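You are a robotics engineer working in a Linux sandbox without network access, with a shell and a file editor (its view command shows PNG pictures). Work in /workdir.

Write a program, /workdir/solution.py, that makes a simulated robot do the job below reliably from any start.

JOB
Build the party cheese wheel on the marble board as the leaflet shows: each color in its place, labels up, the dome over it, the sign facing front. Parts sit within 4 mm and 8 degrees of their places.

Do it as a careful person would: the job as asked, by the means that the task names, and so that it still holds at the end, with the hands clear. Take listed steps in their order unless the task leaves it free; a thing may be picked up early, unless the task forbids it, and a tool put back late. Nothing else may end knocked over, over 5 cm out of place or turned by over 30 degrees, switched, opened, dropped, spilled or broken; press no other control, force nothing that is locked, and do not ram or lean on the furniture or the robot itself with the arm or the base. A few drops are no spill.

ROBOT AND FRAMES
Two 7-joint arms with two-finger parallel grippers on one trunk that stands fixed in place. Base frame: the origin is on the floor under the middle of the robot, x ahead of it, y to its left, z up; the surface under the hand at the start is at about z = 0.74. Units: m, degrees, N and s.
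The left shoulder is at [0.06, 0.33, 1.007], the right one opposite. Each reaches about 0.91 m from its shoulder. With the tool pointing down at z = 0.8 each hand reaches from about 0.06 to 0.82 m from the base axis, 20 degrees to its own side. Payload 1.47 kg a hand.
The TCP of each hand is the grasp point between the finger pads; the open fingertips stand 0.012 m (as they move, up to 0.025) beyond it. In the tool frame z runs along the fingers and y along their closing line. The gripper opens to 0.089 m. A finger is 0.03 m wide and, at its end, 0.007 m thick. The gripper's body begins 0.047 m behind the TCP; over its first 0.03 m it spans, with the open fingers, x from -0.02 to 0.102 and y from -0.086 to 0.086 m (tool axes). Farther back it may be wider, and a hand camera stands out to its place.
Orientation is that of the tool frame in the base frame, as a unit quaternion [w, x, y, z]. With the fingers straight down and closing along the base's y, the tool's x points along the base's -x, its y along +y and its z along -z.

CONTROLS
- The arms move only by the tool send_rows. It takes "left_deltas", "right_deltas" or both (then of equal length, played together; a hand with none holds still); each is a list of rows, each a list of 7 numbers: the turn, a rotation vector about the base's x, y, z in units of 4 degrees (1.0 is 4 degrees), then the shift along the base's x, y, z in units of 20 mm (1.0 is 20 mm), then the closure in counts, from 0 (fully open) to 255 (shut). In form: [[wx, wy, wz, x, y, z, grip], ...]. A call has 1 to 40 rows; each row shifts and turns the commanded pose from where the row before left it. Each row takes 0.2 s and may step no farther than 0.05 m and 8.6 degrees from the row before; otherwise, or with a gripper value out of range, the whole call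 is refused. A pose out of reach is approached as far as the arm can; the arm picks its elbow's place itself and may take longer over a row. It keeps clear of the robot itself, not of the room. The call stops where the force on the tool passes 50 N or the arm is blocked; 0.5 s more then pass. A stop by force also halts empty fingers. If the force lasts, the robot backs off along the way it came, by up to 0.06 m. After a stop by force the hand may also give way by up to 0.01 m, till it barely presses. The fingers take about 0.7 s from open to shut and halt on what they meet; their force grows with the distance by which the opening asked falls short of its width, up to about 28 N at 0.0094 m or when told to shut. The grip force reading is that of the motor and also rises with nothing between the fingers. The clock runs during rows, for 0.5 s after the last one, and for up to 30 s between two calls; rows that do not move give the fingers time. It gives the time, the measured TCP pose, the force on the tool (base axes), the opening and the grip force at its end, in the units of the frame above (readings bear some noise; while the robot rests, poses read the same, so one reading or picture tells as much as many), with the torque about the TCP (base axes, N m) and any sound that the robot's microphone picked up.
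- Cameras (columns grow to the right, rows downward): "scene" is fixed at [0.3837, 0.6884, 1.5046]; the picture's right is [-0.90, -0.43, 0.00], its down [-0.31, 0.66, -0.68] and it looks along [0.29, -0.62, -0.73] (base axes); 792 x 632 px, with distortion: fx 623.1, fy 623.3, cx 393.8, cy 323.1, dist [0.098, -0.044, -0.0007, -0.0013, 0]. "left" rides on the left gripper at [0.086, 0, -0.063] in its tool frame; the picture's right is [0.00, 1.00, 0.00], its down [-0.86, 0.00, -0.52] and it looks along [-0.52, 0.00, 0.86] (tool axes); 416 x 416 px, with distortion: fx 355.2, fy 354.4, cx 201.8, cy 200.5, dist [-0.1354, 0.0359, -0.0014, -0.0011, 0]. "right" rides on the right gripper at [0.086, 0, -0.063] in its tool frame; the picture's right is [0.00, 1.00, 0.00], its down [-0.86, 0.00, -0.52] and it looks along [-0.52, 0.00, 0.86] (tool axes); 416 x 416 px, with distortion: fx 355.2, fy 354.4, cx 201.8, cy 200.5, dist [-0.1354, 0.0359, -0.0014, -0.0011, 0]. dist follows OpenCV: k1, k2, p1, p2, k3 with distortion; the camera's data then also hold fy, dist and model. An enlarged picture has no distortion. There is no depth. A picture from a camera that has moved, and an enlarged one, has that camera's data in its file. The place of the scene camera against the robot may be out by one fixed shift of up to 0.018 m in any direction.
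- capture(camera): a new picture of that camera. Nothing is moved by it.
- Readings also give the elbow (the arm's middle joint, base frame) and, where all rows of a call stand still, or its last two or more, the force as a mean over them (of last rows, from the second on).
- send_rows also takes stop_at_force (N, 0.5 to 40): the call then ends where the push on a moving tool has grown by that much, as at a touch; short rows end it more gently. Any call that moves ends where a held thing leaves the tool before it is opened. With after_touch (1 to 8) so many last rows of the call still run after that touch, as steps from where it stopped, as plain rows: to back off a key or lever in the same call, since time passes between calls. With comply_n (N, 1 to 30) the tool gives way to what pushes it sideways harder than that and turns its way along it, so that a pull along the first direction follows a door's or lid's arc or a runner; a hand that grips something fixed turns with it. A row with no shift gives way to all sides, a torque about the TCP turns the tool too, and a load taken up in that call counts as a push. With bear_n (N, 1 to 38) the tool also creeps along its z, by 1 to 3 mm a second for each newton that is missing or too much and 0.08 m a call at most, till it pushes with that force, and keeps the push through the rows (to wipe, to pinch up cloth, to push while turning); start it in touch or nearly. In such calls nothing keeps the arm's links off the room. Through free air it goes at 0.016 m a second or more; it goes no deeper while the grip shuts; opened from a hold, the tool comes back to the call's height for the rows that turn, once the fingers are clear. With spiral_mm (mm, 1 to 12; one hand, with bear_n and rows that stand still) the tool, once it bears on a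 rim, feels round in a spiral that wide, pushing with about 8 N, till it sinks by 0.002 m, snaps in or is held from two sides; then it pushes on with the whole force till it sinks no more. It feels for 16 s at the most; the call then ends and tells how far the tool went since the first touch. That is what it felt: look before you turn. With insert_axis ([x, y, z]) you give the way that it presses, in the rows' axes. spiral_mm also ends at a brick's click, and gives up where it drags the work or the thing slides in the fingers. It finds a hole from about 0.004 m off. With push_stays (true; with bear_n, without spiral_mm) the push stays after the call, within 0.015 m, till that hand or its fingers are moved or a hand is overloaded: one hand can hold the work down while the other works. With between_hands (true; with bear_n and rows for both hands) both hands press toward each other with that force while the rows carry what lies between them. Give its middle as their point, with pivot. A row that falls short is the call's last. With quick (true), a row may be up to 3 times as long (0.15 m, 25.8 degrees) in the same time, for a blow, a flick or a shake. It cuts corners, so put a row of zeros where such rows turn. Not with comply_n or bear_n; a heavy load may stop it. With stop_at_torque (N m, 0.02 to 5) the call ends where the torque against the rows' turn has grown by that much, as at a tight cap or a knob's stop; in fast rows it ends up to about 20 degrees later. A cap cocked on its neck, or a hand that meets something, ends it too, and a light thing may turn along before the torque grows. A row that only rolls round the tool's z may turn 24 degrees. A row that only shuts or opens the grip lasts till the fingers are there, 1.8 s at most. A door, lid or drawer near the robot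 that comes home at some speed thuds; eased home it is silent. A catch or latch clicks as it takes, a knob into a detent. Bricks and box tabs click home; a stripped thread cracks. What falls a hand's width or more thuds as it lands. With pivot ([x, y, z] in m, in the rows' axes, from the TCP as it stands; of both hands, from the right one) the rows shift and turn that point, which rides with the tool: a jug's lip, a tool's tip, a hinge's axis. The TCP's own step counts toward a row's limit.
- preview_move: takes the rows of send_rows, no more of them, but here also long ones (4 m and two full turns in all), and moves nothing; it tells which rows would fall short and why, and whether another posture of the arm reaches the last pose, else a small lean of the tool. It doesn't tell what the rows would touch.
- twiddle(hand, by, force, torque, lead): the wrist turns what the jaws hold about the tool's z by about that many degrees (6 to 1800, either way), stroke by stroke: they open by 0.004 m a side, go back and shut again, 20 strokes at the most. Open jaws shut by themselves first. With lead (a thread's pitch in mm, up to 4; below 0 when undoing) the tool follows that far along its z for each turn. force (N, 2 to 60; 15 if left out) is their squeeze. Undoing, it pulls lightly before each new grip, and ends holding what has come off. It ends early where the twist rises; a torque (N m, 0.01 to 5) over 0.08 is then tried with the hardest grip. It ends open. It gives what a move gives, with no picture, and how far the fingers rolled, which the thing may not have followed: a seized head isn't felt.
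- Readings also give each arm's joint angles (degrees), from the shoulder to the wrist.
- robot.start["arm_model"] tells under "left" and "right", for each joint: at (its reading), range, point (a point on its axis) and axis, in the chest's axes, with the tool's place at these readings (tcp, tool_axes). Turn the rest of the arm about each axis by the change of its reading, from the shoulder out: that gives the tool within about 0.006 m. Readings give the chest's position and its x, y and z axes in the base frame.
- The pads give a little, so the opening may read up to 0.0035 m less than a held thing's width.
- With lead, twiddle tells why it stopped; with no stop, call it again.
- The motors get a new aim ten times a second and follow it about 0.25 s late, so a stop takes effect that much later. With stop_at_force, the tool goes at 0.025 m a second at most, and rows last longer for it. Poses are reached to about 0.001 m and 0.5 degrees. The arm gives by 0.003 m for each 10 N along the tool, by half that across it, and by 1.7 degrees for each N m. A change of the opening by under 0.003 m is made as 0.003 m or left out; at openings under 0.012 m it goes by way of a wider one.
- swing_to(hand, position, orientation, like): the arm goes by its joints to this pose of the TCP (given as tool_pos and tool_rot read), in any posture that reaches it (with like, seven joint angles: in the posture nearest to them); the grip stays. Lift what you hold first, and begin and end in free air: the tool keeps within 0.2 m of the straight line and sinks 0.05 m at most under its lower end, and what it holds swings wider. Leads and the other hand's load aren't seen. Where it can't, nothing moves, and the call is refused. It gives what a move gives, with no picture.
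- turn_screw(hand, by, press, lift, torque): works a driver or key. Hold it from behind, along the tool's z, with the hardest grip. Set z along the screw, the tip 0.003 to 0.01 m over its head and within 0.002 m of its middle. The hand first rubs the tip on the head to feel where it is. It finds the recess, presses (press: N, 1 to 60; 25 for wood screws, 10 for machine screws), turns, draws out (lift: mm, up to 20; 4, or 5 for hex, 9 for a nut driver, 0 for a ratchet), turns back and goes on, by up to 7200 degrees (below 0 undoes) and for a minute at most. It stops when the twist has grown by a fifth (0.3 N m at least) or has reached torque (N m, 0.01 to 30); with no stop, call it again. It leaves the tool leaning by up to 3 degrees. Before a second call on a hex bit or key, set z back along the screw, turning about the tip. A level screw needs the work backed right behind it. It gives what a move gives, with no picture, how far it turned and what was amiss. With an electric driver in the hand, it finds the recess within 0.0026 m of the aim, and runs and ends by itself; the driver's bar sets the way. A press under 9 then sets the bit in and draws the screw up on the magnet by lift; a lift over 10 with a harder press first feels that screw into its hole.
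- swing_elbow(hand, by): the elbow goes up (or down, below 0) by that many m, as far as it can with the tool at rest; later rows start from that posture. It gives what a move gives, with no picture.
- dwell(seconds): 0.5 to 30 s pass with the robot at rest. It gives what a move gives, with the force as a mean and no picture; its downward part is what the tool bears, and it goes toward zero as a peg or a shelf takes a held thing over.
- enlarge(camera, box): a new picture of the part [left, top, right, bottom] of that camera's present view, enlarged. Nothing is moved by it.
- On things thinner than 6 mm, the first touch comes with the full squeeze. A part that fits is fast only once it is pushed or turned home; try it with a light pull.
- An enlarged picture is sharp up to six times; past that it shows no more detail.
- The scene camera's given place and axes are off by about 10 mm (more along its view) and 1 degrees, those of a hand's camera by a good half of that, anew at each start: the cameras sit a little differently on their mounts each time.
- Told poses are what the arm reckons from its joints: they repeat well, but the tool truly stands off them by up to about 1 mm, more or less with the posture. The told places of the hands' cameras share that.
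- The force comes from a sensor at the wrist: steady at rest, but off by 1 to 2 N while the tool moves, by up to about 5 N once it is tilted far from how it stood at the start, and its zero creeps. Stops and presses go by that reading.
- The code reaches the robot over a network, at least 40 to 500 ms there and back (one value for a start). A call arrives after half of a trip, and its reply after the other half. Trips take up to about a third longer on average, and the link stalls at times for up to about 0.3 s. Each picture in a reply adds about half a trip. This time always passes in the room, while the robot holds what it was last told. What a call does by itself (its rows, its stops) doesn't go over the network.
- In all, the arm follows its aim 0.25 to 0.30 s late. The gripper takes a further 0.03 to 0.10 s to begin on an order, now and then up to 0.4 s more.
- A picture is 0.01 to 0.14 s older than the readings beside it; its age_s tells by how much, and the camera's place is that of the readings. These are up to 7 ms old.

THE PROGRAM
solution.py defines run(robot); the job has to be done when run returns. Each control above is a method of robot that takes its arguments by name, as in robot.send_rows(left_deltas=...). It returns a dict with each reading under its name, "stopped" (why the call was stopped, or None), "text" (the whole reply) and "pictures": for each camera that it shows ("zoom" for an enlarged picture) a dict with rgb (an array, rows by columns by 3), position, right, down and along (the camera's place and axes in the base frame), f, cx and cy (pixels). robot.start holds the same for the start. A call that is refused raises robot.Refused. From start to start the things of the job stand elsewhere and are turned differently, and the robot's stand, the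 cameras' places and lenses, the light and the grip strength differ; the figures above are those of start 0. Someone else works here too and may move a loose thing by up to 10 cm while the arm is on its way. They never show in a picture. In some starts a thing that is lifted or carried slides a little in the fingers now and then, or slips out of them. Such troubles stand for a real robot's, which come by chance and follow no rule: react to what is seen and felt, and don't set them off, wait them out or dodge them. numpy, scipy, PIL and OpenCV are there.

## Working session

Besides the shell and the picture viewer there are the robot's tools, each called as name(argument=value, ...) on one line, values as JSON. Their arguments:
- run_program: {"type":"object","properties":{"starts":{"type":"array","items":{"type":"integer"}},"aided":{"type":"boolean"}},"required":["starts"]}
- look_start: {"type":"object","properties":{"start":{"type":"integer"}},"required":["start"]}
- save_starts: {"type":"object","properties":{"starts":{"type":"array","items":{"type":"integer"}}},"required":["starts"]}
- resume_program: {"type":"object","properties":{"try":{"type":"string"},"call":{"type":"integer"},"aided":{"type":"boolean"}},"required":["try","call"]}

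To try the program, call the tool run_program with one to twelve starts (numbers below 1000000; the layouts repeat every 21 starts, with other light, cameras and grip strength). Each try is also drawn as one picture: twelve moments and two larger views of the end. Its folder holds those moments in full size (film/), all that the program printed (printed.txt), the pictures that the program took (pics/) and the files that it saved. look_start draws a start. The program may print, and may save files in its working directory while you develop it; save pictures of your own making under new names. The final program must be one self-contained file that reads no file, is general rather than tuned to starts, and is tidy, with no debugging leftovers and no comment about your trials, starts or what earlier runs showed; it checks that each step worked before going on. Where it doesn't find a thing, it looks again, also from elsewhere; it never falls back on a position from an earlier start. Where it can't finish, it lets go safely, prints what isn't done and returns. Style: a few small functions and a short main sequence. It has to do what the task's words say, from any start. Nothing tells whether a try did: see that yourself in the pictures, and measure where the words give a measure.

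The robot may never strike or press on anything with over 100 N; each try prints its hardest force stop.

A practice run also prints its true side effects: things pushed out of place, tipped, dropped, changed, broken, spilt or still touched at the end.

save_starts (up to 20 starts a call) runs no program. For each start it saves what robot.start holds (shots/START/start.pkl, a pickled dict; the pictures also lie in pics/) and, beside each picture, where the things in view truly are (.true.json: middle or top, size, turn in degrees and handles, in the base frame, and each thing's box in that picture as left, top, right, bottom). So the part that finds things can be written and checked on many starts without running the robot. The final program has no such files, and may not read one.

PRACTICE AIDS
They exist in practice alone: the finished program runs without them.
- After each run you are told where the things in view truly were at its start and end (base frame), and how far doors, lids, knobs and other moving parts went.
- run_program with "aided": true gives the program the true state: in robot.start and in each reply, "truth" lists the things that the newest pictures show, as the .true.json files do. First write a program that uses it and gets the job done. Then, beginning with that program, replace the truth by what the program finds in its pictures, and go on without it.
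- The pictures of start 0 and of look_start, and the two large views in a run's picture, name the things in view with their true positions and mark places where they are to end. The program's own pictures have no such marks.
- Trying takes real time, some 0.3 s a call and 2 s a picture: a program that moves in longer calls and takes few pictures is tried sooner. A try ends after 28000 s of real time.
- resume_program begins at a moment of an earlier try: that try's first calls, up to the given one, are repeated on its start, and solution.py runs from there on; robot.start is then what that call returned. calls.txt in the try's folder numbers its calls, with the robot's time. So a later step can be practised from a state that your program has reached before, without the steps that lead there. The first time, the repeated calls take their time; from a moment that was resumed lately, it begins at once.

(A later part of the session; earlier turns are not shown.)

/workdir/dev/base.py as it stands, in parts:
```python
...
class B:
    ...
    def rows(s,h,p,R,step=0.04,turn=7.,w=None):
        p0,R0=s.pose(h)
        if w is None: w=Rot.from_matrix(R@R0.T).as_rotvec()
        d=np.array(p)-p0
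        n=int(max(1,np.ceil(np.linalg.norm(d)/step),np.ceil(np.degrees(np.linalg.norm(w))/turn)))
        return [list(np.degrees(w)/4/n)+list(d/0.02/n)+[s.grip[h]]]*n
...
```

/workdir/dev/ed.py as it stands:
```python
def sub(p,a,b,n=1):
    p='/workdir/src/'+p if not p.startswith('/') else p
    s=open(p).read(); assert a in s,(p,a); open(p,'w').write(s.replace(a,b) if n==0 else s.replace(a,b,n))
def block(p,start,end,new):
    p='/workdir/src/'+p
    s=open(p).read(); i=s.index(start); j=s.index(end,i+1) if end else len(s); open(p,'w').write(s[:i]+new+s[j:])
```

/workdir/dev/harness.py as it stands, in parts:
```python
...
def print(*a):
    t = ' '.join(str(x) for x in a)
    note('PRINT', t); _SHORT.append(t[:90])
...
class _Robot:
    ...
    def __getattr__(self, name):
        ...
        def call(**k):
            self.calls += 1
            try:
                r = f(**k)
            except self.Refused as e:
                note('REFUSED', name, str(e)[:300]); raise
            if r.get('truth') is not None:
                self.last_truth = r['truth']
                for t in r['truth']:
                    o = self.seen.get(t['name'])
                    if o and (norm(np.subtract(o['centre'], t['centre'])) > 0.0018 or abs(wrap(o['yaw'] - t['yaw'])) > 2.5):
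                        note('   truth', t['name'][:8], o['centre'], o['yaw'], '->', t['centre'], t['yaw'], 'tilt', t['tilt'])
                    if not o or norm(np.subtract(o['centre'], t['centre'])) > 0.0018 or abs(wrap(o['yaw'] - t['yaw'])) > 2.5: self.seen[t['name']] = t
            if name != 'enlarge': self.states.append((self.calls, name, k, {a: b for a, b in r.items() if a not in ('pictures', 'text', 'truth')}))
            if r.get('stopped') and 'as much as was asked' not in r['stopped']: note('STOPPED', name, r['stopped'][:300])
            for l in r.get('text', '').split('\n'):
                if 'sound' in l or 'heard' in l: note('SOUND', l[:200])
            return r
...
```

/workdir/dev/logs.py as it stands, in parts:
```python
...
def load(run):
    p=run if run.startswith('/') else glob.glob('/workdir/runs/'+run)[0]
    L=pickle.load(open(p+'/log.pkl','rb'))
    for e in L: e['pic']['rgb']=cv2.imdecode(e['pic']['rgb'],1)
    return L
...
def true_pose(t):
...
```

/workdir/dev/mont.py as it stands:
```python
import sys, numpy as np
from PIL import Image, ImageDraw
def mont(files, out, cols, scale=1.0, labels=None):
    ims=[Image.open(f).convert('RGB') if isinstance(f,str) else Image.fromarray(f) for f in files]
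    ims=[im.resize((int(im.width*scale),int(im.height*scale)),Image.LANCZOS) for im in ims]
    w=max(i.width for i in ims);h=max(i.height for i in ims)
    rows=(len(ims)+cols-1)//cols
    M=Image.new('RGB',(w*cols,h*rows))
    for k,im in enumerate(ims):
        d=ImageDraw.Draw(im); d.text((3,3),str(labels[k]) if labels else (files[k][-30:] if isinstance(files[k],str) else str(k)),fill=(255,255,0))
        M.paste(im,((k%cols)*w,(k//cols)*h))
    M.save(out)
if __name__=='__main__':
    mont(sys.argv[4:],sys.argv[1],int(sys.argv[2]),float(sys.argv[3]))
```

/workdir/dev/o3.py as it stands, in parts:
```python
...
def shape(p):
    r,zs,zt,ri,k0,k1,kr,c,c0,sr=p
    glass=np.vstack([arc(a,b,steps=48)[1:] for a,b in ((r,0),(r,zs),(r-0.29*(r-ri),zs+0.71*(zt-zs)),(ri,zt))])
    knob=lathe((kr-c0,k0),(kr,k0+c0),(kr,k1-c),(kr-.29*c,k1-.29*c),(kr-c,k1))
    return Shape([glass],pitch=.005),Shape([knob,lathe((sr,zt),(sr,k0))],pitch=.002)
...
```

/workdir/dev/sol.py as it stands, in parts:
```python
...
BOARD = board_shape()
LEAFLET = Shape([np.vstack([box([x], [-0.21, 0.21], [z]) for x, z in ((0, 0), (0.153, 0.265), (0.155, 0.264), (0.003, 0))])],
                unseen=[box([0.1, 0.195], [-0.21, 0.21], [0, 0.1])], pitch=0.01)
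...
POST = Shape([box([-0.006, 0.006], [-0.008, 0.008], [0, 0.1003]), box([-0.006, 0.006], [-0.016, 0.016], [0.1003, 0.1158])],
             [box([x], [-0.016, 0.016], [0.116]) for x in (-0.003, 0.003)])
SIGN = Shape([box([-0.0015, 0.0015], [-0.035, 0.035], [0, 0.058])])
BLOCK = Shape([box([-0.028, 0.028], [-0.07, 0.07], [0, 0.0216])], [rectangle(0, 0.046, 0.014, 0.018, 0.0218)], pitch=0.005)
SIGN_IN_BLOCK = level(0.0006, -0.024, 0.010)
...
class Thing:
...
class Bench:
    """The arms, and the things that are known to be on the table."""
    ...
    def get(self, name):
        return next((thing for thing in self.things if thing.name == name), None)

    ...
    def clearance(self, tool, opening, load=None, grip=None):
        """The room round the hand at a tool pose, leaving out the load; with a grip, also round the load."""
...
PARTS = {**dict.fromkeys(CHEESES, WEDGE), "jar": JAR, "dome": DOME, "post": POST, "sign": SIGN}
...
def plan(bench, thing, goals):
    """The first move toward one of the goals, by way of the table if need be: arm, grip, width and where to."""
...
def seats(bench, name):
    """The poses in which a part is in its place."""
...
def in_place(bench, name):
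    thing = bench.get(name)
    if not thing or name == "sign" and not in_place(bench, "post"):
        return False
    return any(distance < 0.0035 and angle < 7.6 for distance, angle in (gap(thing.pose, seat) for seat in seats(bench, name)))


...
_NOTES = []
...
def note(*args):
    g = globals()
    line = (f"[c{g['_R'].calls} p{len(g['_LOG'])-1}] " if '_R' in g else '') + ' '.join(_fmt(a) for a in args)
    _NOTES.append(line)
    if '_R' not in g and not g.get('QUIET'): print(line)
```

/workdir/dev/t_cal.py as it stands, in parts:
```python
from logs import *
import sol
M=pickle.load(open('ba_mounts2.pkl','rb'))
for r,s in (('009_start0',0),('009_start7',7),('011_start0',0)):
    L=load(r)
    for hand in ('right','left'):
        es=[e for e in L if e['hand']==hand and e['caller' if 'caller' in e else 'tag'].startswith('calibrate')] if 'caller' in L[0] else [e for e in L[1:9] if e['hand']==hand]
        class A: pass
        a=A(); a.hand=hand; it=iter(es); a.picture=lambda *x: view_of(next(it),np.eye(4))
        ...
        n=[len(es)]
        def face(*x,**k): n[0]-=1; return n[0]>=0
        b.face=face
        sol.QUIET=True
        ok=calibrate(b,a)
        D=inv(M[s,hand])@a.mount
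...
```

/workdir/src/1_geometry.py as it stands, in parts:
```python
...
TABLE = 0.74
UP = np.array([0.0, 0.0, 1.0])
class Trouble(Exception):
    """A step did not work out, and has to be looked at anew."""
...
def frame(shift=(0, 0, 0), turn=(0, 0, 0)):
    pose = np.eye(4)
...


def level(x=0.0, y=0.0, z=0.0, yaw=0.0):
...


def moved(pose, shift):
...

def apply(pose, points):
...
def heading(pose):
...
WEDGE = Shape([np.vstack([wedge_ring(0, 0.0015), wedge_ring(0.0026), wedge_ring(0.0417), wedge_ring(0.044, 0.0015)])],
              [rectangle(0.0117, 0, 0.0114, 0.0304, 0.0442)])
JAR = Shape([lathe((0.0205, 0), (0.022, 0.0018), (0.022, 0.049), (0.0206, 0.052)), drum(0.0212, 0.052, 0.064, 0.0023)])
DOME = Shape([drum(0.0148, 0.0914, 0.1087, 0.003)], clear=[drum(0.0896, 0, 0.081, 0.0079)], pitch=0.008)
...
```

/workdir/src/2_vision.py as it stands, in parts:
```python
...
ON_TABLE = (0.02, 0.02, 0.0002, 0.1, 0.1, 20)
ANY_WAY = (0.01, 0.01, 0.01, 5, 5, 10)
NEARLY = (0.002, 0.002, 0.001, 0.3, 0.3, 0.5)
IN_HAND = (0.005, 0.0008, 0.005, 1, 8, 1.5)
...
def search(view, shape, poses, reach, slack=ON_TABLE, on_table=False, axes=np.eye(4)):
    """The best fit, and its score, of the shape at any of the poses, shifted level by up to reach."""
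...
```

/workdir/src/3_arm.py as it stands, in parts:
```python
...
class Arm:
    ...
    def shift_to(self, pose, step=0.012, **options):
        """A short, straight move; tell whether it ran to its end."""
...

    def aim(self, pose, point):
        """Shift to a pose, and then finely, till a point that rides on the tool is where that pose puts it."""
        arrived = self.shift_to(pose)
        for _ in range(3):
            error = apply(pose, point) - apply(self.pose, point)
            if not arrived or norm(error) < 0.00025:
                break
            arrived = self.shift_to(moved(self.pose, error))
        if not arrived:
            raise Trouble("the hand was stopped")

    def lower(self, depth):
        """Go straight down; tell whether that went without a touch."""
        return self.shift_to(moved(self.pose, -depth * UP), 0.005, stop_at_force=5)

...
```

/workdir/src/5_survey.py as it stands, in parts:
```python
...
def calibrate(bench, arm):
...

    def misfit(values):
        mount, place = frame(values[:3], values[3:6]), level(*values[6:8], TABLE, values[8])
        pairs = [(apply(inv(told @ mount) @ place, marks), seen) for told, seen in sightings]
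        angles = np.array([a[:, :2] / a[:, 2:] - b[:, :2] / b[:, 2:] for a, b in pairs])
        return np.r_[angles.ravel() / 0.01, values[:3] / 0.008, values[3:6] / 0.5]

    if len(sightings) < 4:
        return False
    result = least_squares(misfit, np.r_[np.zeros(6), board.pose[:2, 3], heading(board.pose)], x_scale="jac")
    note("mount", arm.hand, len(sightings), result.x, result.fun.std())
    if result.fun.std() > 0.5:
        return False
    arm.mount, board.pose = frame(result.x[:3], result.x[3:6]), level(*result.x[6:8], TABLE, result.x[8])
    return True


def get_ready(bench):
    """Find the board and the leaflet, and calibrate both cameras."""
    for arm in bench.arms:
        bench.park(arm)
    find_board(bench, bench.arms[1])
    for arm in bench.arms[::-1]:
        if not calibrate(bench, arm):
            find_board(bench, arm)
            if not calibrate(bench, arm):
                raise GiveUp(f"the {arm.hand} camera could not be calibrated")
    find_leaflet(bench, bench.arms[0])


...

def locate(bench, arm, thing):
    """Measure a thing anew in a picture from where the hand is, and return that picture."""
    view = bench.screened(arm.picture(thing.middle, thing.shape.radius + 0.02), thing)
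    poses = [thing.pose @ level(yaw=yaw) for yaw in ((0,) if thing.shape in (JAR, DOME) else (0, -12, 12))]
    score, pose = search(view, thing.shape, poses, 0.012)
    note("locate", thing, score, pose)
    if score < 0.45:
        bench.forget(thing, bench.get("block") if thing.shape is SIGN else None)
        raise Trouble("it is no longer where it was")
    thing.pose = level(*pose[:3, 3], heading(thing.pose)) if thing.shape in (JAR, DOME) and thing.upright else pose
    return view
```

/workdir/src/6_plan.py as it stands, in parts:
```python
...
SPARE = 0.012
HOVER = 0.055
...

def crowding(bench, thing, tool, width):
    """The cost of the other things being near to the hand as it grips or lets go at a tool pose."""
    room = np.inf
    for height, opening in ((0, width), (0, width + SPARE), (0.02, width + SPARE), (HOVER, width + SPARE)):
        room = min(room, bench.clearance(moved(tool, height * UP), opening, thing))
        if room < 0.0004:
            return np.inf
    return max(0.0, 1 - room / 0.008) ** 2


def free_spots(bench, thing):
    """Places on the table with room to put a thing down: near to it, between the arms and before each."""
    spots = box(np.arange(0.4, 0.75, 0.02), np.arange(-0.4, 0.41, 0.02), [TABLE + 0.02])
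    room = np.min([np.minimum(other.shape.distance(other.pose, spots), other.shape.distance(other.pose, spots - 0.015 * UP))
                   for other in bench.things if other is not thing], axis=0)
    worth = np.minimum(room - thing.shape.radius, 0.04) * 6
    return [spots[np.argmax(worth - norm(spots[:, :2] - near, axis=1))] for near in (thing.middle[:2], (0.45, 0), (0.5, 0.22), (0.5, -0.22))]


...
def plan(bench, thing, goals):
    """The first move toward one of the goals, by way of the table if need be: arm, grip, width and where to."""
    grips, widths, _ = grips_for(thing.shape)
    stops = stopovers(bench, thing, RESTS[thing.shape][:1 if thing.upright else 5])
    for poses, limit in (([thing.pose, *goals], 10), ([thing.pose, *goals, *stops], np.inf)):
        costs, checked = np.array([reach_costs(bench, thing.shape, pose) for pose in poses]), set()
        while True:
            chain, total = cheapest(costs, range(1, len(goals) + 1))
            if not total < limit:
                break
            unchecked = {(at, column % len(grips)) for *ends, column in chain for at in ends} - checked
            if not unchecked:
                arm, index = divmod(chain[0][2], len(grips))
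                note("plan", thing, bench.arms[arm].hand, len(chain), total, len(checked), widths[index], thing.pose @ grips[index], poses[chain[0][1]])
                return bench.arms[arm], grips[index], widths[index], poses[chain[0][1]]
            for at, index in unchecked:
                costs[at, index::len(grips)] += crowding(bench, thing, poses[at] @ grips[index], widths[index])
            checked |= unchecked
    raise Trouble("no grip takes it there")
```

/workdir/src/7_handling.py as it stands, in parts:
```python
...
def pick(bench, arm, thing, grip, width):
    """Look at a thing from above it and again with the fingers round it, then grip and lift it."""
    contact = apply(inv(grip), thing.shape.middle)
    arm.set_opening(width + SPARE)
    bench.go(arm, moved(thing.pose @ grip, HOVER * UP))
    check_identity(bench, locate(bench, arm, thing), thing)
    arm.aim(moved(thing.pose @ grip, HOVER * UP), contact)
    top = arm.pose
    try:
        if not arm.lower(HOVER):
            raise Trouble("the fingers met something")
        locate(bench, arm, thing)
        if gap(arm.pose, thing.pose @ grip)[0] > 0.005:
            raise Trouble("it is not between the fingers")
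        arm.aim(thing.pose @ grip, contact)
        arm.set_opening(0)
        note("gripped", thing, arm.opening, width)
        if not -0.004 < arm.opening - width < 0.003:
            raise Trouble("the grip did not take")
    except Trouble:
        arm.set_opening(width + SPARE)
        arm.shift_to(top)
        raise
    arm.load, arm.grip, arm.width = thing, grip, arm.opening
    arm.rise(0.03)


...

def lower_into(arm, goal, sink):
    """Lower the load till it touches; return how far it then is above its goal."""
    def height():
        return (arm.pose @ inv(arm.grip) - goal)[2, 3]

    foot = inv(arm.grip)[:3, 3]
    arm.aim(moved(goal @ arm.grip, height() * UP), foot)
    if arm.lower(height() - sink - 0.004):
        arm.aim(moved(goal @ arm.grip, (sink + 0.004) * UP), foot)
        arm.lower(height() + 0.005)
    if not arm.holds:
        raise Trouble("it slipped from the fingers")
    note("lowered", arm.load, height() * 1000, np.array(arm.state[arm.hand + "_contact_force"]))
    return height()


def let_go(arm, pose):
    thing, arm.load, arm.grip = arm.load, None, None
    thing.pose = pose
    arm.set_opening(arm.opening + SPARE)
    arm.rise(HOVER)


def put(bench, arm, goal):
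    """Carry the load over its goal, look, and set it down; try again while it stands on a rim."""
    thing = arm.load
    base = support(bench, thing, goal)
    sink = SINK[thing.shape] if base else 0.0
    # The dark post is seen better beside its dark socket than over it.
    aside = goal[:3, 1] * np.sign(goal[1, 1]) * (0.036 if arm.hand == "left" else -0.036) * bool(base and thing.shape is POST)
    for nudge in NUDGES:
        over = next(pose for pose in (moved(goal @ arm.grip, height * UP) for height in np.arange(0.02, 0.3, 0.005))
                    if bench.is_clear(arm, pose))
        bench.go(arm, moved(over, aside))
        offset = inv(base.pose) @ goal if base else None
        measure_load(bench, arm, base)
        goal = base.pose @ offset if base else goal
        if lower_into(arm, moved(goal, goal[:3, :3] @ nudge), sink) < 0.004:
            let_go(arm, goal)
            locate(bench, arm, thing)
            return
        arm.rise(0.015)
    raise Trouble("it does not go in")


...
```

```bash
cd /workdir/dev && cat > t_st.py <<'E'
import pickle,sys,glob,numpy as np
from scipy.spatial.transform import Rotation as R
S=pickle.load(open(glob.glob('/workdir/runs/'+sys.argv[1])[0]+'/states.pkl','rb')); a,b=int(sys.argv[2]),int(sys.argv[3])
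prev=None
for c,name,k,r in S:
    if a<=c<=b:
        h=k.get('hand') or ('left' if 'left_deltas' in k else 'right')
        p=np.array(r[h+'_tool_pos'])*1000; d=(p-np.array(prev[h+'_tool_pos'])*1000)
        q=lambda s:R.from_quat(np.roll(s[h+'_tool_rot'],-1)); dr=(q(r)*q(prev).inv()).as_rotvec(degrees=True)
        if name=='send_rows': rows=np.array(k[h+'_deltas']); ask=f"n{len(rows)} ask {(rows[:,3:6].sum(0)*20).round(1)} {(rows[:,:3].sum(0)*4).round(1)}"
        else: ask=f"{name} err {(p-np.array(k['position'])*1000).round(1)}" if 'position' in k else name
        print(c,h[0],ask,'got',d.round(1),dr.round(1),'w',r[h+'_width'],'F',r[h+'_contact_force'],'t',r['time_s'],(r['stopped'] or '')[:30])
    prev=r
E
python3 t_st.py 012_start0 357 390;python3 t_st.py 012_start0 225 236
```

```text
357 l swing_to err [-0.   0.6 -0.4] got [ 74.7 -75.8 -53.9] [-0.8 -3.7 -4.5] w 0.0636 F [0.1, 0.0, 0.2] t 517.1 
358 l swing_to err [-0.9  0.1 -0.2] got [ 73.7 -76.5 -53.7] [-1.2 -3.7 -4.6] w 0.0636 F [0.2, 0.1, 0.7] t 518.6 
359 l n2 ask [0. 0. 0.] [0. 0. 0.] got [1.2 0.3 0.2] [-0.   0.   0.1] w 0.0636 F [-0.1, 0.0, 0.3] t 520.6 
361 l n3 ask [ 0.9 -0.4 -0.1] [ 0.2 -0.1 -0.2] got [ 0.4 -1.   0. ] [ 0.6 -0.3 -0.5] w 0.0636 F [0.3, 0.0, 0.6] t 522.4 
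362 l n3 ask [ 0.4  0.4 -0.1] [0. 0. 0.] got [0.8 0.3 0. ] [0. 0. 0.] w 0.0636 F [0.0, -0.1, 0.8] t 523.7 
363 l n3 ask [-0.4  0.1 -0.1] [0. 0. 0.] got [0. 0. 0.] [0. 0. 0.] w 0.0636 F [0.1, 0.2, 0.6] t 525.0 
364 l n3 ask [-0.4  0.1 -0.1] [0. 0. 0.] got [-1.3  0.6 -0.1] [0. 0. 0.] w 0.0636 F [0.2, 0.2, 0.4] t 526.4 
365 l n14 ask [  0.   0. -55.] [0. 0. 0.] got [  0.4   0.  -55.7] [0. 0. 0.] w 0.0636 F [0.3, 0.1, 0.5] t 529.9 
367 l n3 ask [ 0.7 -0.4  0.8] [-0.4  0.1  0.5] got [ 0.5 -0.9  1.2] [-0.6  0.3  0.5] w 0.0636 F [0.3, -0.1, 0.2] t 531.7 
368 l n3 ask [ 0.3  0.7 -0.4] [0. 0. 0.] got [ 0.5  1.4 -0.1] [-0.  -0.1 -0. ] w 0.0636 F [0.1, 0.1, 0.2] t 533.0 
369 l n3 ask [-0.2 -0.7 -0.3] [0. 0. 0.] got [-0.7 -1.4 -1. ] [0. 0. 0.] w 0.0636 F [0.1, 0.1, 0.6] t 534.4 
370 l n3 ask [0.5 0.7 0.7] [0. 0. 0.] got [0.7 1.4 1.2] [0. 0. 0.] w 0.0636 F [0.2, 0.3, 0.5] t 535.7 
371 l n1 ask [0. 0. 0.] [0. 0. 0.] got [ 0.  -0.1  0. ] [0. 0. 0.] w 0.0516 F [0.3, 0.3, 0.5] t 537.6 
372 l n5 ask [ 0.  0. 30.] [0. 0. 0.] got [ 0.4 -0.5 29.7] [0. 0. 0.] w 0.0516 F [-0.2, 0.0, -0.5] t 539.4 
373 l swing_to err [ 0.2  0.  -0.7] got [ 0.2  0.  44.3] [0. 0. 0.] w 0.0516 F [0.0, 0.1, -0.4] t 541.3 
374 l swing_to err [-0.   0.2 -0.6] got [-56.9 -60.    2.7] [ 0.4 -0.1 34.5] w 0.0516 F [0.4, 0.0, -0.1] t 543.3 
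375 l swing_to err [ 0.3  0.2 -0.1] got [-46.9 -50.2   2.8] [-0.3  0.1 29. ] w 0.0516 F [0.0, -0.1, -0.2] t 544.9 
376 l n2 ask [0. 0. 0.] [0. 0. 0.] got [-0.2 -0.1 -0.2] [0. 0. 0.] w 0.0516 F [0.1, -0.1, -0.6] t 546.9 
378 l n3 ask [-0.9 -1.1  0. ] [ 0.   0.  -0.3] got [-0.6 -1.2  0.3] [-0.1  0.  -0.5] w 0.0516 F [-0.1, -0.2, -0.4] t 548.6 
379 l n3 ask [-0.3  0.2 -0.3] [0. 0. 0.] got [-0.8 -0.4 -0.1] [0.1 0.  0. ] w 0.0516 F [-0.2, 0.1, -0.3] t 550.0 
380 l n3 ask [ 0.6  0.5 -0.2] [0. 0. 0.] got [ 0.3  1.4 -0.5] [0. 0. 0.] w 0.0516 F [-0.1, -0.4, -0.1] t 551.3 
381 l n3 ask [ 0.3 -0.9  0.3] [0. 0. 0.] got [ 0.5 -1.   0.6] [0. 0. 0.] w 0.0516 F [-0.1, 0.1, -0.4] t 552.7 
382 l n11 ask [  0.    0.  -43.6] [0. 0. 0.] got [  0.1  -0.1 -43.7] [0. 0. 0.] w 0.0516 F [0.1, -0.1, -0.4] t 555.6 
383 l n3 ask [-0.4  0.2  0.1] [-0.  -0.   0.2] got [0.  0.  0.1] [0. 0. 0.] w 0.0516 F [-0.1, -0.1, -0.4] t 557.1 
384 l n3 ask [-0.3  0.2 -0. ] [0. 0. 0.] got [0.1 0.  0. ] [0. 0. 0.] w 0.0516 F [0.0, -0.2, -0.5] t 558.5 
385 l n3 ask [-0.4  0.2 -0. ] [0. 0. 0.] got [-1.3  0.6  0.7] [0. 0. 0.] w 0.0516 F [0.1, 0.1, -0.3] t 559.8 
386 l n3 ask [ 0.9 -0.4 -0.7] [0. 0. 0.] got [ 1.3 -0.7 -0.8] [0. 0. 0.] w 0.0516 F [0.1, 0.2, -0.3] t 561.2 
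387 l n7 ask [  0.    0.  -20.9] [0. 0. 0.] got [ -0.4  -0.2 -16.1] [0. 0. 0.] w 0.0516 F [-0.3, -0.1, 0.4] t 563.1 stopped in row 6 (left hand): 
388 l n1 ask [0. 0. 0.] [0. 0. 0.] got [ 0.   0.  -0.1] [0. 0. 0.] w 0.0636 F [0.0, 0.2, 0.3] t 564.3 
389 l n7 ask [ 0.  0. 55.] [0. 0. 0.] got [-0.2  0.1 55.4] [0. 0. 0.] w 0.0636 F [0.1, -0.1, 0.6] t 566.4 
225 l swing_to err [-0.3  0.3  0.8] got [ -0.4   0.1 -15.1] [ 0.1 -0.2 -0.1] w 0.0516 F [0.4, -0.5, 0.4] t 327.3 
226 l n2 ask [0. 0. 0.] [0. 0. 0.] got [-0.1  0.4 -0.7] [-0.1  0.2  0. ] w 0.0516 F [0.5, -0.5, -0.2] t 328.4 
228 l n3 ask [-0.  -1.3 -0. ] [-0.3 -0.4 -0.2] got [ 0.4 -0.9 -0.3] [-0.4 -0.2 -0. ] w 0.0516 F [0.4, -0.5, -0.1] t 330.2 
229 l n3 ask [-0.2 -0.4  0.3] [0. 0. 0.] got [-0.5 -1.1  0.7] [0. 0. 0.] w 0.0516 F [0.5, -0.4, -0.1] t 331.5 
230 l n3 ask [ 0.3  0.7 -0.4] [0. 0. 0.] got [ 0.5  1.2 -0.2] [0. 0. 0.] w 0.0516 F [0.4, -0.5, -0.2] t 332.8 
231 l n3 ask [-0.2 -0.5 -0.2] [0. 0. 0.] got [-0.5 -1.2 -0.7] [0. 0. 0.] w 0.0516 F [0.6, -0.4, -0.1] t 334.2 
232 l n10 ask [  0.    0.  -37.7] [0. 0. 0.] got [  0.    0.6 -37.6] [0. 0. 0.] w 0.0516 F [0.5, -0.2, 0.0] t 336.9 
233 l n3 ask [ 0.1  0.1 -0.1] [ 0.1 -0.2 -0.2] got [ 0.   0.  -0.2] [ 0.2 -0.5 -0.5] w 0.0516 F [0.3, -0.4, 0.1] t 338.3 
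234 l n7 ask [  0.   0. -21.] [0. 0. 0.] got [  0.1  -0.2 -16. ] [0. 0. 0.] w 0.0516 F [0.4, -0.3, 1.0] t 340.3 stopped in row 7 (left hand): 
235 l n1 ask [0. 0. 0.] [0. 0. 0.] got [ 0.   0.  -0.1] [0. 0. 0.] w 0.0636 F [0.6, -0.4, 1.2] t 341.5 
236 l n7 ask [ 0.  0. 55.] [0. 0. 0.] got [ 0.6 -0.5 54.5] [0.1 0.  0. ] w 0.0636 F [0.8, -0.1, 1.0] t 344.4 
```

```bash
cd /workdir/dev && python3 - <<'E'
from ed import *
f='3_arm.py'
block(f,'    def aim(self','    def lower(self','''    def aim(self, pose, point):
        """Shift to a pose, and then finely, till a point that rides on the tool is where that pose puts it."""
        arrived = self.shift_to(pose)
        for _ in range(2):
            error = apply(pose, point) - apply(self.pose, point)
            if arrived and norm(error[:2]) > 0.0004:
                arrived = self.shift_to(moved(self.pose, 0.6 * error))
        if not arrived:
            raise Trouble("the hand was stopped")

''')
f='5_survey.py'
block(f,'    def misfit(values):','def get_ready','''    def misfit(values):
        mount, place, slips = frame(values[:3], values[3:6]), level(*values[6:8], TABLE, values[8]), values[9:].reshape(-1, 6)
        pairs = [(apply(inv(told @ frame(slip[:3] * 0.0004, slip[3:] * 0.05) @ mount) @ place, marks), seen)
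                 for (told, seen), slip in zip(sightings, slips)]
        angles = np.array([a[:, :2] / a[:, 2:] - b[:, :2] / b[:, 2:] for a, b in pairs])
        return np.r_[angles.ravel() / 0.002, values[:3] / 0.008, values[3:6] / 0.5, values[9:]]

    if len(sightings) < 4:
        return False
    guess = np.r_[np.zeros(6), board.pose[:2, 3], heading(board.pose), np.zeros(6 * len(sightings))]
    result = least_squares(misfit, guess, x_scale="jac")
    note("mount", arm.hand, len(sightings), result.x[:9], result.fun.std(), result.x[9:].std())
    if result.fun.std() > 0.8:
        return False
    arm.mount, board.pose = frame(result.x[:3], result.x[3:6]), level(*result.x[6:8], TABLE, result.x[8])
    return True


''')
sub(f,'''def locate(bench, arm, thing):''','''def locate(bench, arm, thing, slack=ON_TABLE):''')
sub(f,"search(view, thing.shape, poses, 0.012)","search(view, thing.shape, poses, 0.012, slack)")
sub(f,'''    thing.pose = level(*pose[:3, 3], heading(thing.pose)) if thing.shape in (JAR, DOME) and thing.upright else pose
''','''    if thing.shape in (JAR, DOME) and thing.upright:
        pose = pose @ level(yaw=heading(thing.pose) - heading(pose))
    thing.pose = pose
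''')
sub('2_vision.py',"NEARLY =","SEATED = (0.005, 0.005, 0.003, 3, 3, 5)\nNEARLY =")
f='6_plan.py'
block(f,'def crowding','def free_spots','''def hand_room(bench, thing, tool, width):
    """The least room round the hand as it grips or lets go of a thing at a tool pose, and as it comes or leaves."""
    room = np.inf
    for height, opening in ((0, width), (0, width + SPARE), (0.02, width + SPARE), (HOVER, width + SPARE)):
        if room > 0.0006:
            room = min(room, bench.clearance(moved(tool, height * UP), opening, thing))
    return room


def early_release(bench, thing, tool, width):
    """How far above a tool pose the fingers have to stop, so as not to touch the neighbours."""
    if hand_room(bench, thing, moved(tool, 0.007 * UP), width) <= 0.0006:
        return np.inf
    return next(height for height in np.linspace(0, 0.007, 8) if hand_room(bench, thing, moved(tool, height * UP), width) > 0.0006)


def crowding(bench, thing, tool, width, seating=False):
    """The cost of other things being near to the hand at a tool pose. A wedge may be left to slide the last bit into its pocket."""
    room = hand_room(bench, thing, tool, width)
    if room > 0.0006:
        return max(0.0, 1 - room / 0.008) ** 2
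    return 1 + (early_release(bench, thing, tool, width) / 0.004) ** 2 if seating and thing.shape is WEDGE else np.inf


''')
sub(f,"crowding(bench, thing, poses[at] @ grips[index], widths[index])","crowding(bench, thing, poses[at] @ grips[index], widths[index], 0 < at <= len(goals))")
f='7_handling.py'
block(f,'def lower_into','def let_go','''def lower_into(arm, goal, sink, early):
    """Lower the load till it touches, or to where it has to be let go early; tell whether it is in."""
    def height():
        return (arm.pose @ inv(arm.grip) - goal)[2, 3]

    foot = inv(arm.grip)[:3, 3]
    arm.aim(moved(goal @ arm.grip, height() * UP), foot)
    if arm.lower(height() - sink - 0.004):
        arm.aim(moved(goal @ arm.grip, (sink + 0.004) * UP), foot)
        arm.lower(height() - (early or -0.004))
    if not arm.holds:
        raise Trouble("it slipped from the fingers")
    note("lowered", arm.load, height() * 1000, early, np.array(arm.state[arm.hand + "_contact_force"]))
    return height() < max(0.004, early + 0.0015)


''')
sub(f,'''        if lower_into(arm, moved(goal, goal[:3, :3] @ nudge), sink) < 0.004:
            let_go(arm, goal)
            locate(bench, arm, thing)
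''','''        early = min(early_release(bench, thing, goal @ arm.grip, arm.width), 0.007) if base and thing.shape is WEDGE else 0
        if lower_into(arm, moved(goal, goal[:3, :3] @ nudge), sink, early):
            let_go(arm, goal)
            locate(bench, arm, thing, SEATED if base else ON_TABLE)
''')
sub(f,'''                locate(bench, arm, thing)


def build_in''','''                locate(bench, arm, thing, SEATED)


def build_in''')
sub(f,'''    contact = apply(inv(grip), thing.shape.middle)
''','')
sub(f,'''    arm.aim(moved(thing.pose @ grip, HOVER * UP), contact)
    top = arm.pose
    try:
        if not arm.lower(HOVER):
''','''    top = moved(thing.pose @ grip, HOVER * UP)
    try:
        if not (arm.shift_to(top) and arm.lower(HOVER)):
''')
sub(f,"        arm.aim(thing.pose @ grip, contact)\n","        arm.aim(thing.pose @ grip, apply(inv(grip), thing.shape.middle))\n")
sub('/workdir/dev/harness.py',"""                    if o and (norm(""","""                    held = any(a.load and (a.load.name in t['name'] or a.load.name == 'wedge') for a in _B.arms) and not (t['name'] == 'sign post' and any(a.load and a.load.name == 'sign' for a in _B.arms))
                    if o and not held and (norm(""")
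E
./build.sh; sed -i "s/(('009_start0',0),('009_start7',7),('011_start0',0))/(('009_start0',0),('009_start7',7),('011_start0',0),('012_start0',0))/; s/sol.QUIET=True//" t_cal.py; python3 t_cal.py
```

```text
mount right 4 [0.0052, -0.0088, 0.0043, -0.0667, -0.3507, -0.0701, 0.6507, 0.0057, -0.4349] 0.07963 0.2269
009_start0 right 4 True [ 0.2 -0.1 -0.2] [ 0.04 -0.01  0.44] at 12cm [ 0.  -0.2 -0.2] [0.6507 0.0057] -0.43
mount left 4 [-0.0008, -0.0005, -0.0047, -0.353, 0.1131, -0.3124, 0.6502, 0.0049, -0.2685] 0.06492 0.1787
009_start0 left 4 True [ 0.2  0.2 -0.3] [ 0.03 -0.04  0.28] at 12cm [ 0.   0.1 -0.3] [0.6502 0.0049] -0.27
mount right 4 [0.0017, -0.0002, -0.0084, 0.1986, -0.0071, 0.2217, 0.5999, 0.0052, -0.1866] 0.06559 0.1696
009_start7 right 4 True [ 0.4  0.2 -0.1] [ 0.03 -0.03  0.19] at 12cm [ 0.3  0.1 -0. ] [0.5999 0.0052] -0.19
mount left 4 [0.0061, 0.0077, -0.0032, -0.2247, 0.3974, 0.1808, 0.5986, 0.0047, -0.2759] 0.09736 0.2844
009_start7 left 4 True [ 0.9  0.1 -0.2] [-0.09 -0.04  0.26] at 12cm [ 0.8  0.3 -0.3] [0.5986 0.0047] -0.28
mount right 4 [0.0053, -0.009, 0.0044, -0.0854, -0.3565, -0.0464, 0.6508, 0.0057, -0.4557] 0.07482 0.1851
011_start0 right 4 True [ 0.2 -0.3 -0.1] [ 0.02 -0.02  0.46] at 12cm [ 0.  -0.3 -0.1] [0.6508 0.0057] -0.46
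mount left 4 [-0.0009, -0.0006, -0.0046, -0.3487, 0.1178, -0.3121, 0.6504, 0.005, -0.2751] 0.0661 0.1973
011_start0 left 4 True [ 0.1  0.  -0.3] [ 0.04 -0.03  0.28] at 12cm [-0.1 -0.  -0.3] [0.6504 0.005 ] -0.28
mount right 5 [0.0048, -0.0092, 0.0045, -0.1355, -0.3163, -0.3474, 0.6507, 0.0056, -0.1488] 0.09885 0.307
012_start0 right 5 True [-0.2 -0.5 -0. ] [-0.03  0.02  0.16] at 12cm [-0.2 -0.4 -0. ] [0.6507 0.0056] -0.15
mount left 5 [-0.001, -0.001, -0.0047, -0.4538, 0.1611, -0.4482, 0.65, 0.005, -0.1153] 0.09042 0.2844
012_start0 left 5 True [-0.  -0.3 -0.3] [-0.07  0.01  0.14] at 12cm [-0.  -0.2 -0.3] [0.65  0.005] -0.12
```

```bash
cd /workdir/dev && cat > t_plan.py <<'E'
from logs import *
import sol,json,sys,time
sol.QUIET=True
class R: start={}
def truth(s):
    T={}
    for f in glob.glob(f'/workdir/shots/{s%21}/pics/*true*'):
        for t in json.load(open(f))['things']: T[t['name']]=t
    return T
def bench_for(s):
    b=Bench(R)
    for n,t in truth(s).items():
        r=true_pose(t)
        if r:
            name=n.split()[0] if r[0] is WEDGE else {JAR:'jar',DOME:'dome',POST:'post',SIGN:'sign',BOARD:'board'}[r[0]]
            p=r[1]
            if name!='sign': p[2,3]=TABLE
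            b.things.append(Thing(name,r[0],p))
    if b.get('sign'): b.things.append(Thing('block',BLOCK,b.get('sign').pose@inv(SIGN_IN_BLOCK)))
    b.things.append(Thing('leaflet',LEAFLET,b.get('board').pose@level(.198,-.065,0,1)))
    return b
if __name__=='__main__':
  for s in eval(sys.argv[1]):
    b=bench_for(s); out=[]; t0=time.time()
    for n in PARTS:
        th=b.get(n)
        if not th: out.append(n+':missing'); continue
        for k in range(4):
            t=time.time()
            try: arm,grip,w,goal=plan(b,th,seats(b,n))
            except Trouble: out.append(n+':FAIL'); th.pose=seats(b,n)[0]; break
            l=sol._NOTES[-1].split(); tool=goal@grip
            e=early_release(b,th,tool,w)
            th.pose=goal
            ok=in_place(b,n)
            if float(l[4])>6.5 or not ok or e or time.time()-t>3 or n in('post','sign','dome'): out.append(f"{n}:{arm.hand[0]}{float(l[4]):.1f}/w{w*1000:.0f}/l{np.degrees(np.arcsin(tool[2,0])):.0f}"+(f"/e{e*1000:.0f}" if e else '')+('' if ok else '>')+(f'({time.time()-t:.0f}s)' if time.time()-t>3 else ''))
            if ok: break
    print(s,*out,flush=True)
E
(python3 t_plan.py "range(0,21,2)" > /tmp/a.txt &  python3 t_plan.py "range(1,21,2)" > /tmp/b.txt; wait); sort -n /tmp/a.txt /tmp/b.txt
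```

```text
0 wine:r11.4/w52/l-0>(7s) wine:r6.9/w52/l45/e1 dome:l4.5/w30/l30 post:r5.1/w32/l30 sign:r5.1/w70/l45
1 wine:l6.9/w52/l45/e1 dome:l4.5/w30/l30 post:r5.1/w32/l30 sign:r5.1/w70/l45
2 wine:r6.9/w52/l45/e1 dome:l4.2/w30/l15 post:r4.5/w32/l30 sign:r4.3/w70/l30
3 wine:r8.7/w52/l30/e6 dome:l4.2/w30/l15 post:r4.5/w32/l30 sign:r4.5/w70/l30
4 pepper:r6.6/w52/l30 wine:r7.4/w52/l45/e1 dome:l4.2/w30/l15 post:r5.2/w32/l30 sign:r5.1/w70/l45
5 sage:r8.4/w52/l15>(3s) wine:r6.9/w52/l45/e1(3s) dome:l5.7/w30/l45 post:r4.2/w32/l15 sign:r4.2/w70/l15
6 cheddar:l8.4/w52/l15> wine:l6.9/w52/l45/e1 dome:l4.5/w30/l30 post:r4.3/w32/l15 sign:r4.2/w70/l15
7 wine:r6.9/w52/l45/e1 dome:l4.2/w30/l15 post:r4.5/w32/l30 sign:r4.3/w70/l30
8 wine:l6.9/w52/l45/e1(3s) dome:l4.2/w30/l15 post:r4.5/w32/l30 sign:r4.5/w70/l30
9 brie:l8.4/w52/l15>(4s) wine:r6.9/w52/l45/e1 dome:l4.5/w30/l30 post:r4.7/w32/l30 sign:r5.1/w70/l30
10 brie:l8.9/w52/l30> wine:r7.0/w52/l45/e1(4s) dome:l4.5/w30/l30 post:r4.5/w32/l30 sign:r4.5/w70/l30
11 wine:r10.9/w52/l15>(7s) wine:l6.9/w52/l45/e1(3s) dome:l4.2/w30/l15 post:l5.3/w32/l45 sign:r4.2/w70/l15
12 smoked:l7.7/w52/l15 wine:r6.9/w52/l45/e1(3s) dome:l4.5/w30/l30 post:r4.2/w32/l15 sign:r4.0/w70/l15
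13 wine:l8.0/w52/l45/e1 dome:l4.8/w30/l30 post:r4.3/w32/l15 sign:r4.3/w70/l15
15 wine:l6.9/w52/l45/e1 dome:l4.5/w30/l30 post:r4.5/w32/l30 sign:r4.3/w70/l30
17 wine:r6.9/w52/l45/e1 dome:l4.5/w30/l30 post:r4.5/w32/l30 sign:r4.5/w70/l30
19 wine:l6.9/w52/l45/e1 dome:l4.5/w30/l30 post:r4.3/w32/l15 sign:r4.2/w70/l15Traceback (most recent call last):
  File "/workdir/dev/t_plan.py", line 24, in <module>
    b=bench_for(s); out=[]; t0=time.time()
  File "/workdir/dev/t_plan.py", line 20, in bench_for
    b.things.append(Thing('leaflet',LEAFLET,b.get('board').pose@level(.198,-.065,0,1)))
                                            ^^^^^^^^^^^^^^^^^^^
AttributeError: 'NoneType' object has no attribute 'pose'
```

run_program(starts=[0,3], aided=true)

```text
start 0: the program ran to its end; ended at 889 s after 619 calls; force stops 0; side effects: none; picture: runs/013_start0/film.png
truly, at the start (base frame, m): edam cheese piece middle [0.631, -0.155, 0.762], turned 6.0 degrees; brie cheese piece middle [0.638, 0.313, 0.762], turned 101.0 degrees; sage cheese piece middle [0.467, -0.08, 0.762], turned 45.0 degrees; cheddar cheese piece middle [0.552, 0.412, 0.762], turned -73.0 degrees; pepper cheese piece middle [0.491, 0.214, 0.762], turned 127.0 degrees; swiss cheese piece middle [0.515, -0.24, 0.762], turned -141.0 degrees; wine cheese piece middle [0.663, -0.283, 0.762], turned -113.0 degrees; smoked cheese piece middle [0.715, 0.159, 0.762], turned 162.0 degrees; fig jam jar middle [0.597, -0.366, 0.772], turned -75.0 degrees; cheese dome middle [0.8, 0.36, 0.794], turned -89.0 degrees; sign post middle [0.657, -0.347, 0.798], turned -152.0 degrees; wheel price sign middle [0.78, -0.335, 0.779], turned -94.0 degrees; marble board middle [0.668, 0.005, 0.763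], turned -90.0 degrees
truly, at the end (base frame, m): edam cheese piece middle [0.596, 0.005, 0.782], turned -90.0 degrees; brie cheese piece middle [0.612, -0.033, 0.782], turned -45.0 degrees; sage cheese piece middle [0.65, -0.049, 0.782], turned 0.0 degrees; cheddar cheese piece middle [0.689, -0.033, 0.782], turned 45.0 degrees; pepper cheese piece middle [0.704, 0.005, 0.782], turned 90.0 degrees; swiss cheese piece middle [0.688, 0.043, 0.782], turned 135.0 degrees; wine cheese piece middle [0.65, 0.059, 0.782], turned -179.0 degrees; smoked cheese piece middle [0.612, 0.044, 0.782], turned -135.0 degrees; fig jam jar middle [0.65, 0.006, 0.792], turned -91.0 degrees; cheese dome middle [0.8, 0.36, 0.794], turned -89.0 degrees; wheel price sign middle [0.78, -0.335, 0.779], turned -94.0 degrees
jar: it is no longer where it was | Stopped: the jar was not found. | Not in place: jar, dome, post, sign

start 3: the program ran to its end; ended at 304 s after 188 calls; force stops 0; side effects: none; picture: runs/013_start3/film.png
truly, at the start (base frame, m): edam cheese piece middle [0.539, -0.366, 0.762], turned -154.0 degrees; brie cheese piece middle [0.418, 0.195, 0.762], turned -113.0 degrees; sage cheese piece middle [0.747, -0.166, 0.762], turned -56.0 degrees; cheddar cheese piece middle [0.529, 0.411, 0.762], turned -50.0 degrees; pepper cheese piece middle [0.423, -0.11, 0.762], turned 61.0 degrees; swiss cheese piece middle [0.548, -0.159, 0.762], turned -166.0 degrees; wine cheese piece middle [0.647, -0.304, 0.762], turned -52.0 degrees; smoked cheese piece middle [0.525, 0.304, 0.762], turned 160.0 degrees; fig jam jar middle [0.801, -0.427, 0.772], turned -147.0 degrees; cheese dome middle [0.7, 0.337, 0.794], turned -91.0 degrees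; sign post middle [0.646, -0.467, 0.798], turned 35.0 degrees; wheel price sign middle [0.731, -0.334, 0.779], turned -90.0 degrees; marble board middle [0.618, 0.005, 0.763], turned -90.0 degrees; sign block middle [0.73, -0.31, 0.751], turned -90.0 degrees
truly, at the end (base frame, m): edam cheese piece middle [0.539, -0.366, 0.762], turned -154.0 degrees; brie cheese piece middle [0.418, 0.195, 0.762], turned -113.0 degrees; sage cheese piece middle [0.747, -0.166, 0.762], turned -56.0 degrees; cheddar cheese piece middle [0.529, 0.411, 0.762], turned -50.0 degrees; pepper cheese piece middle [0.441, -0.097, 0.759], turned 113.0 degrees; wine cheese piece middle [0.647, -0.304, 0.762], turned -52.0 degrees; smoked cheese piece middle [0.525, 0.304, 0.762], turned 160.0 degrees; fig jam jar middle [0.801, -0.427, 0.772], turned -147.0 degrees; cheese dome middle [0.7, 0.337, 0.794], turned -91.0 degrees; sign post middle [0.646, -0.467, 0.798], turned 35.0 degrees; wheel price sign middle [0.731, -0.334, 0.779], turned -90.0 degrees
pepper: no grip takes it there | pepper: no grip takes it there | pepper: no grip takes it there | pepper: no grip takes it there | pepper: no grip takes it there | pepper: no grip takes it there | Stopped: the pepper could not be placed. | Not in place: pepper, cheddar, sage, brie, edam, smoked, wine, jar, dome, post, sign
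```

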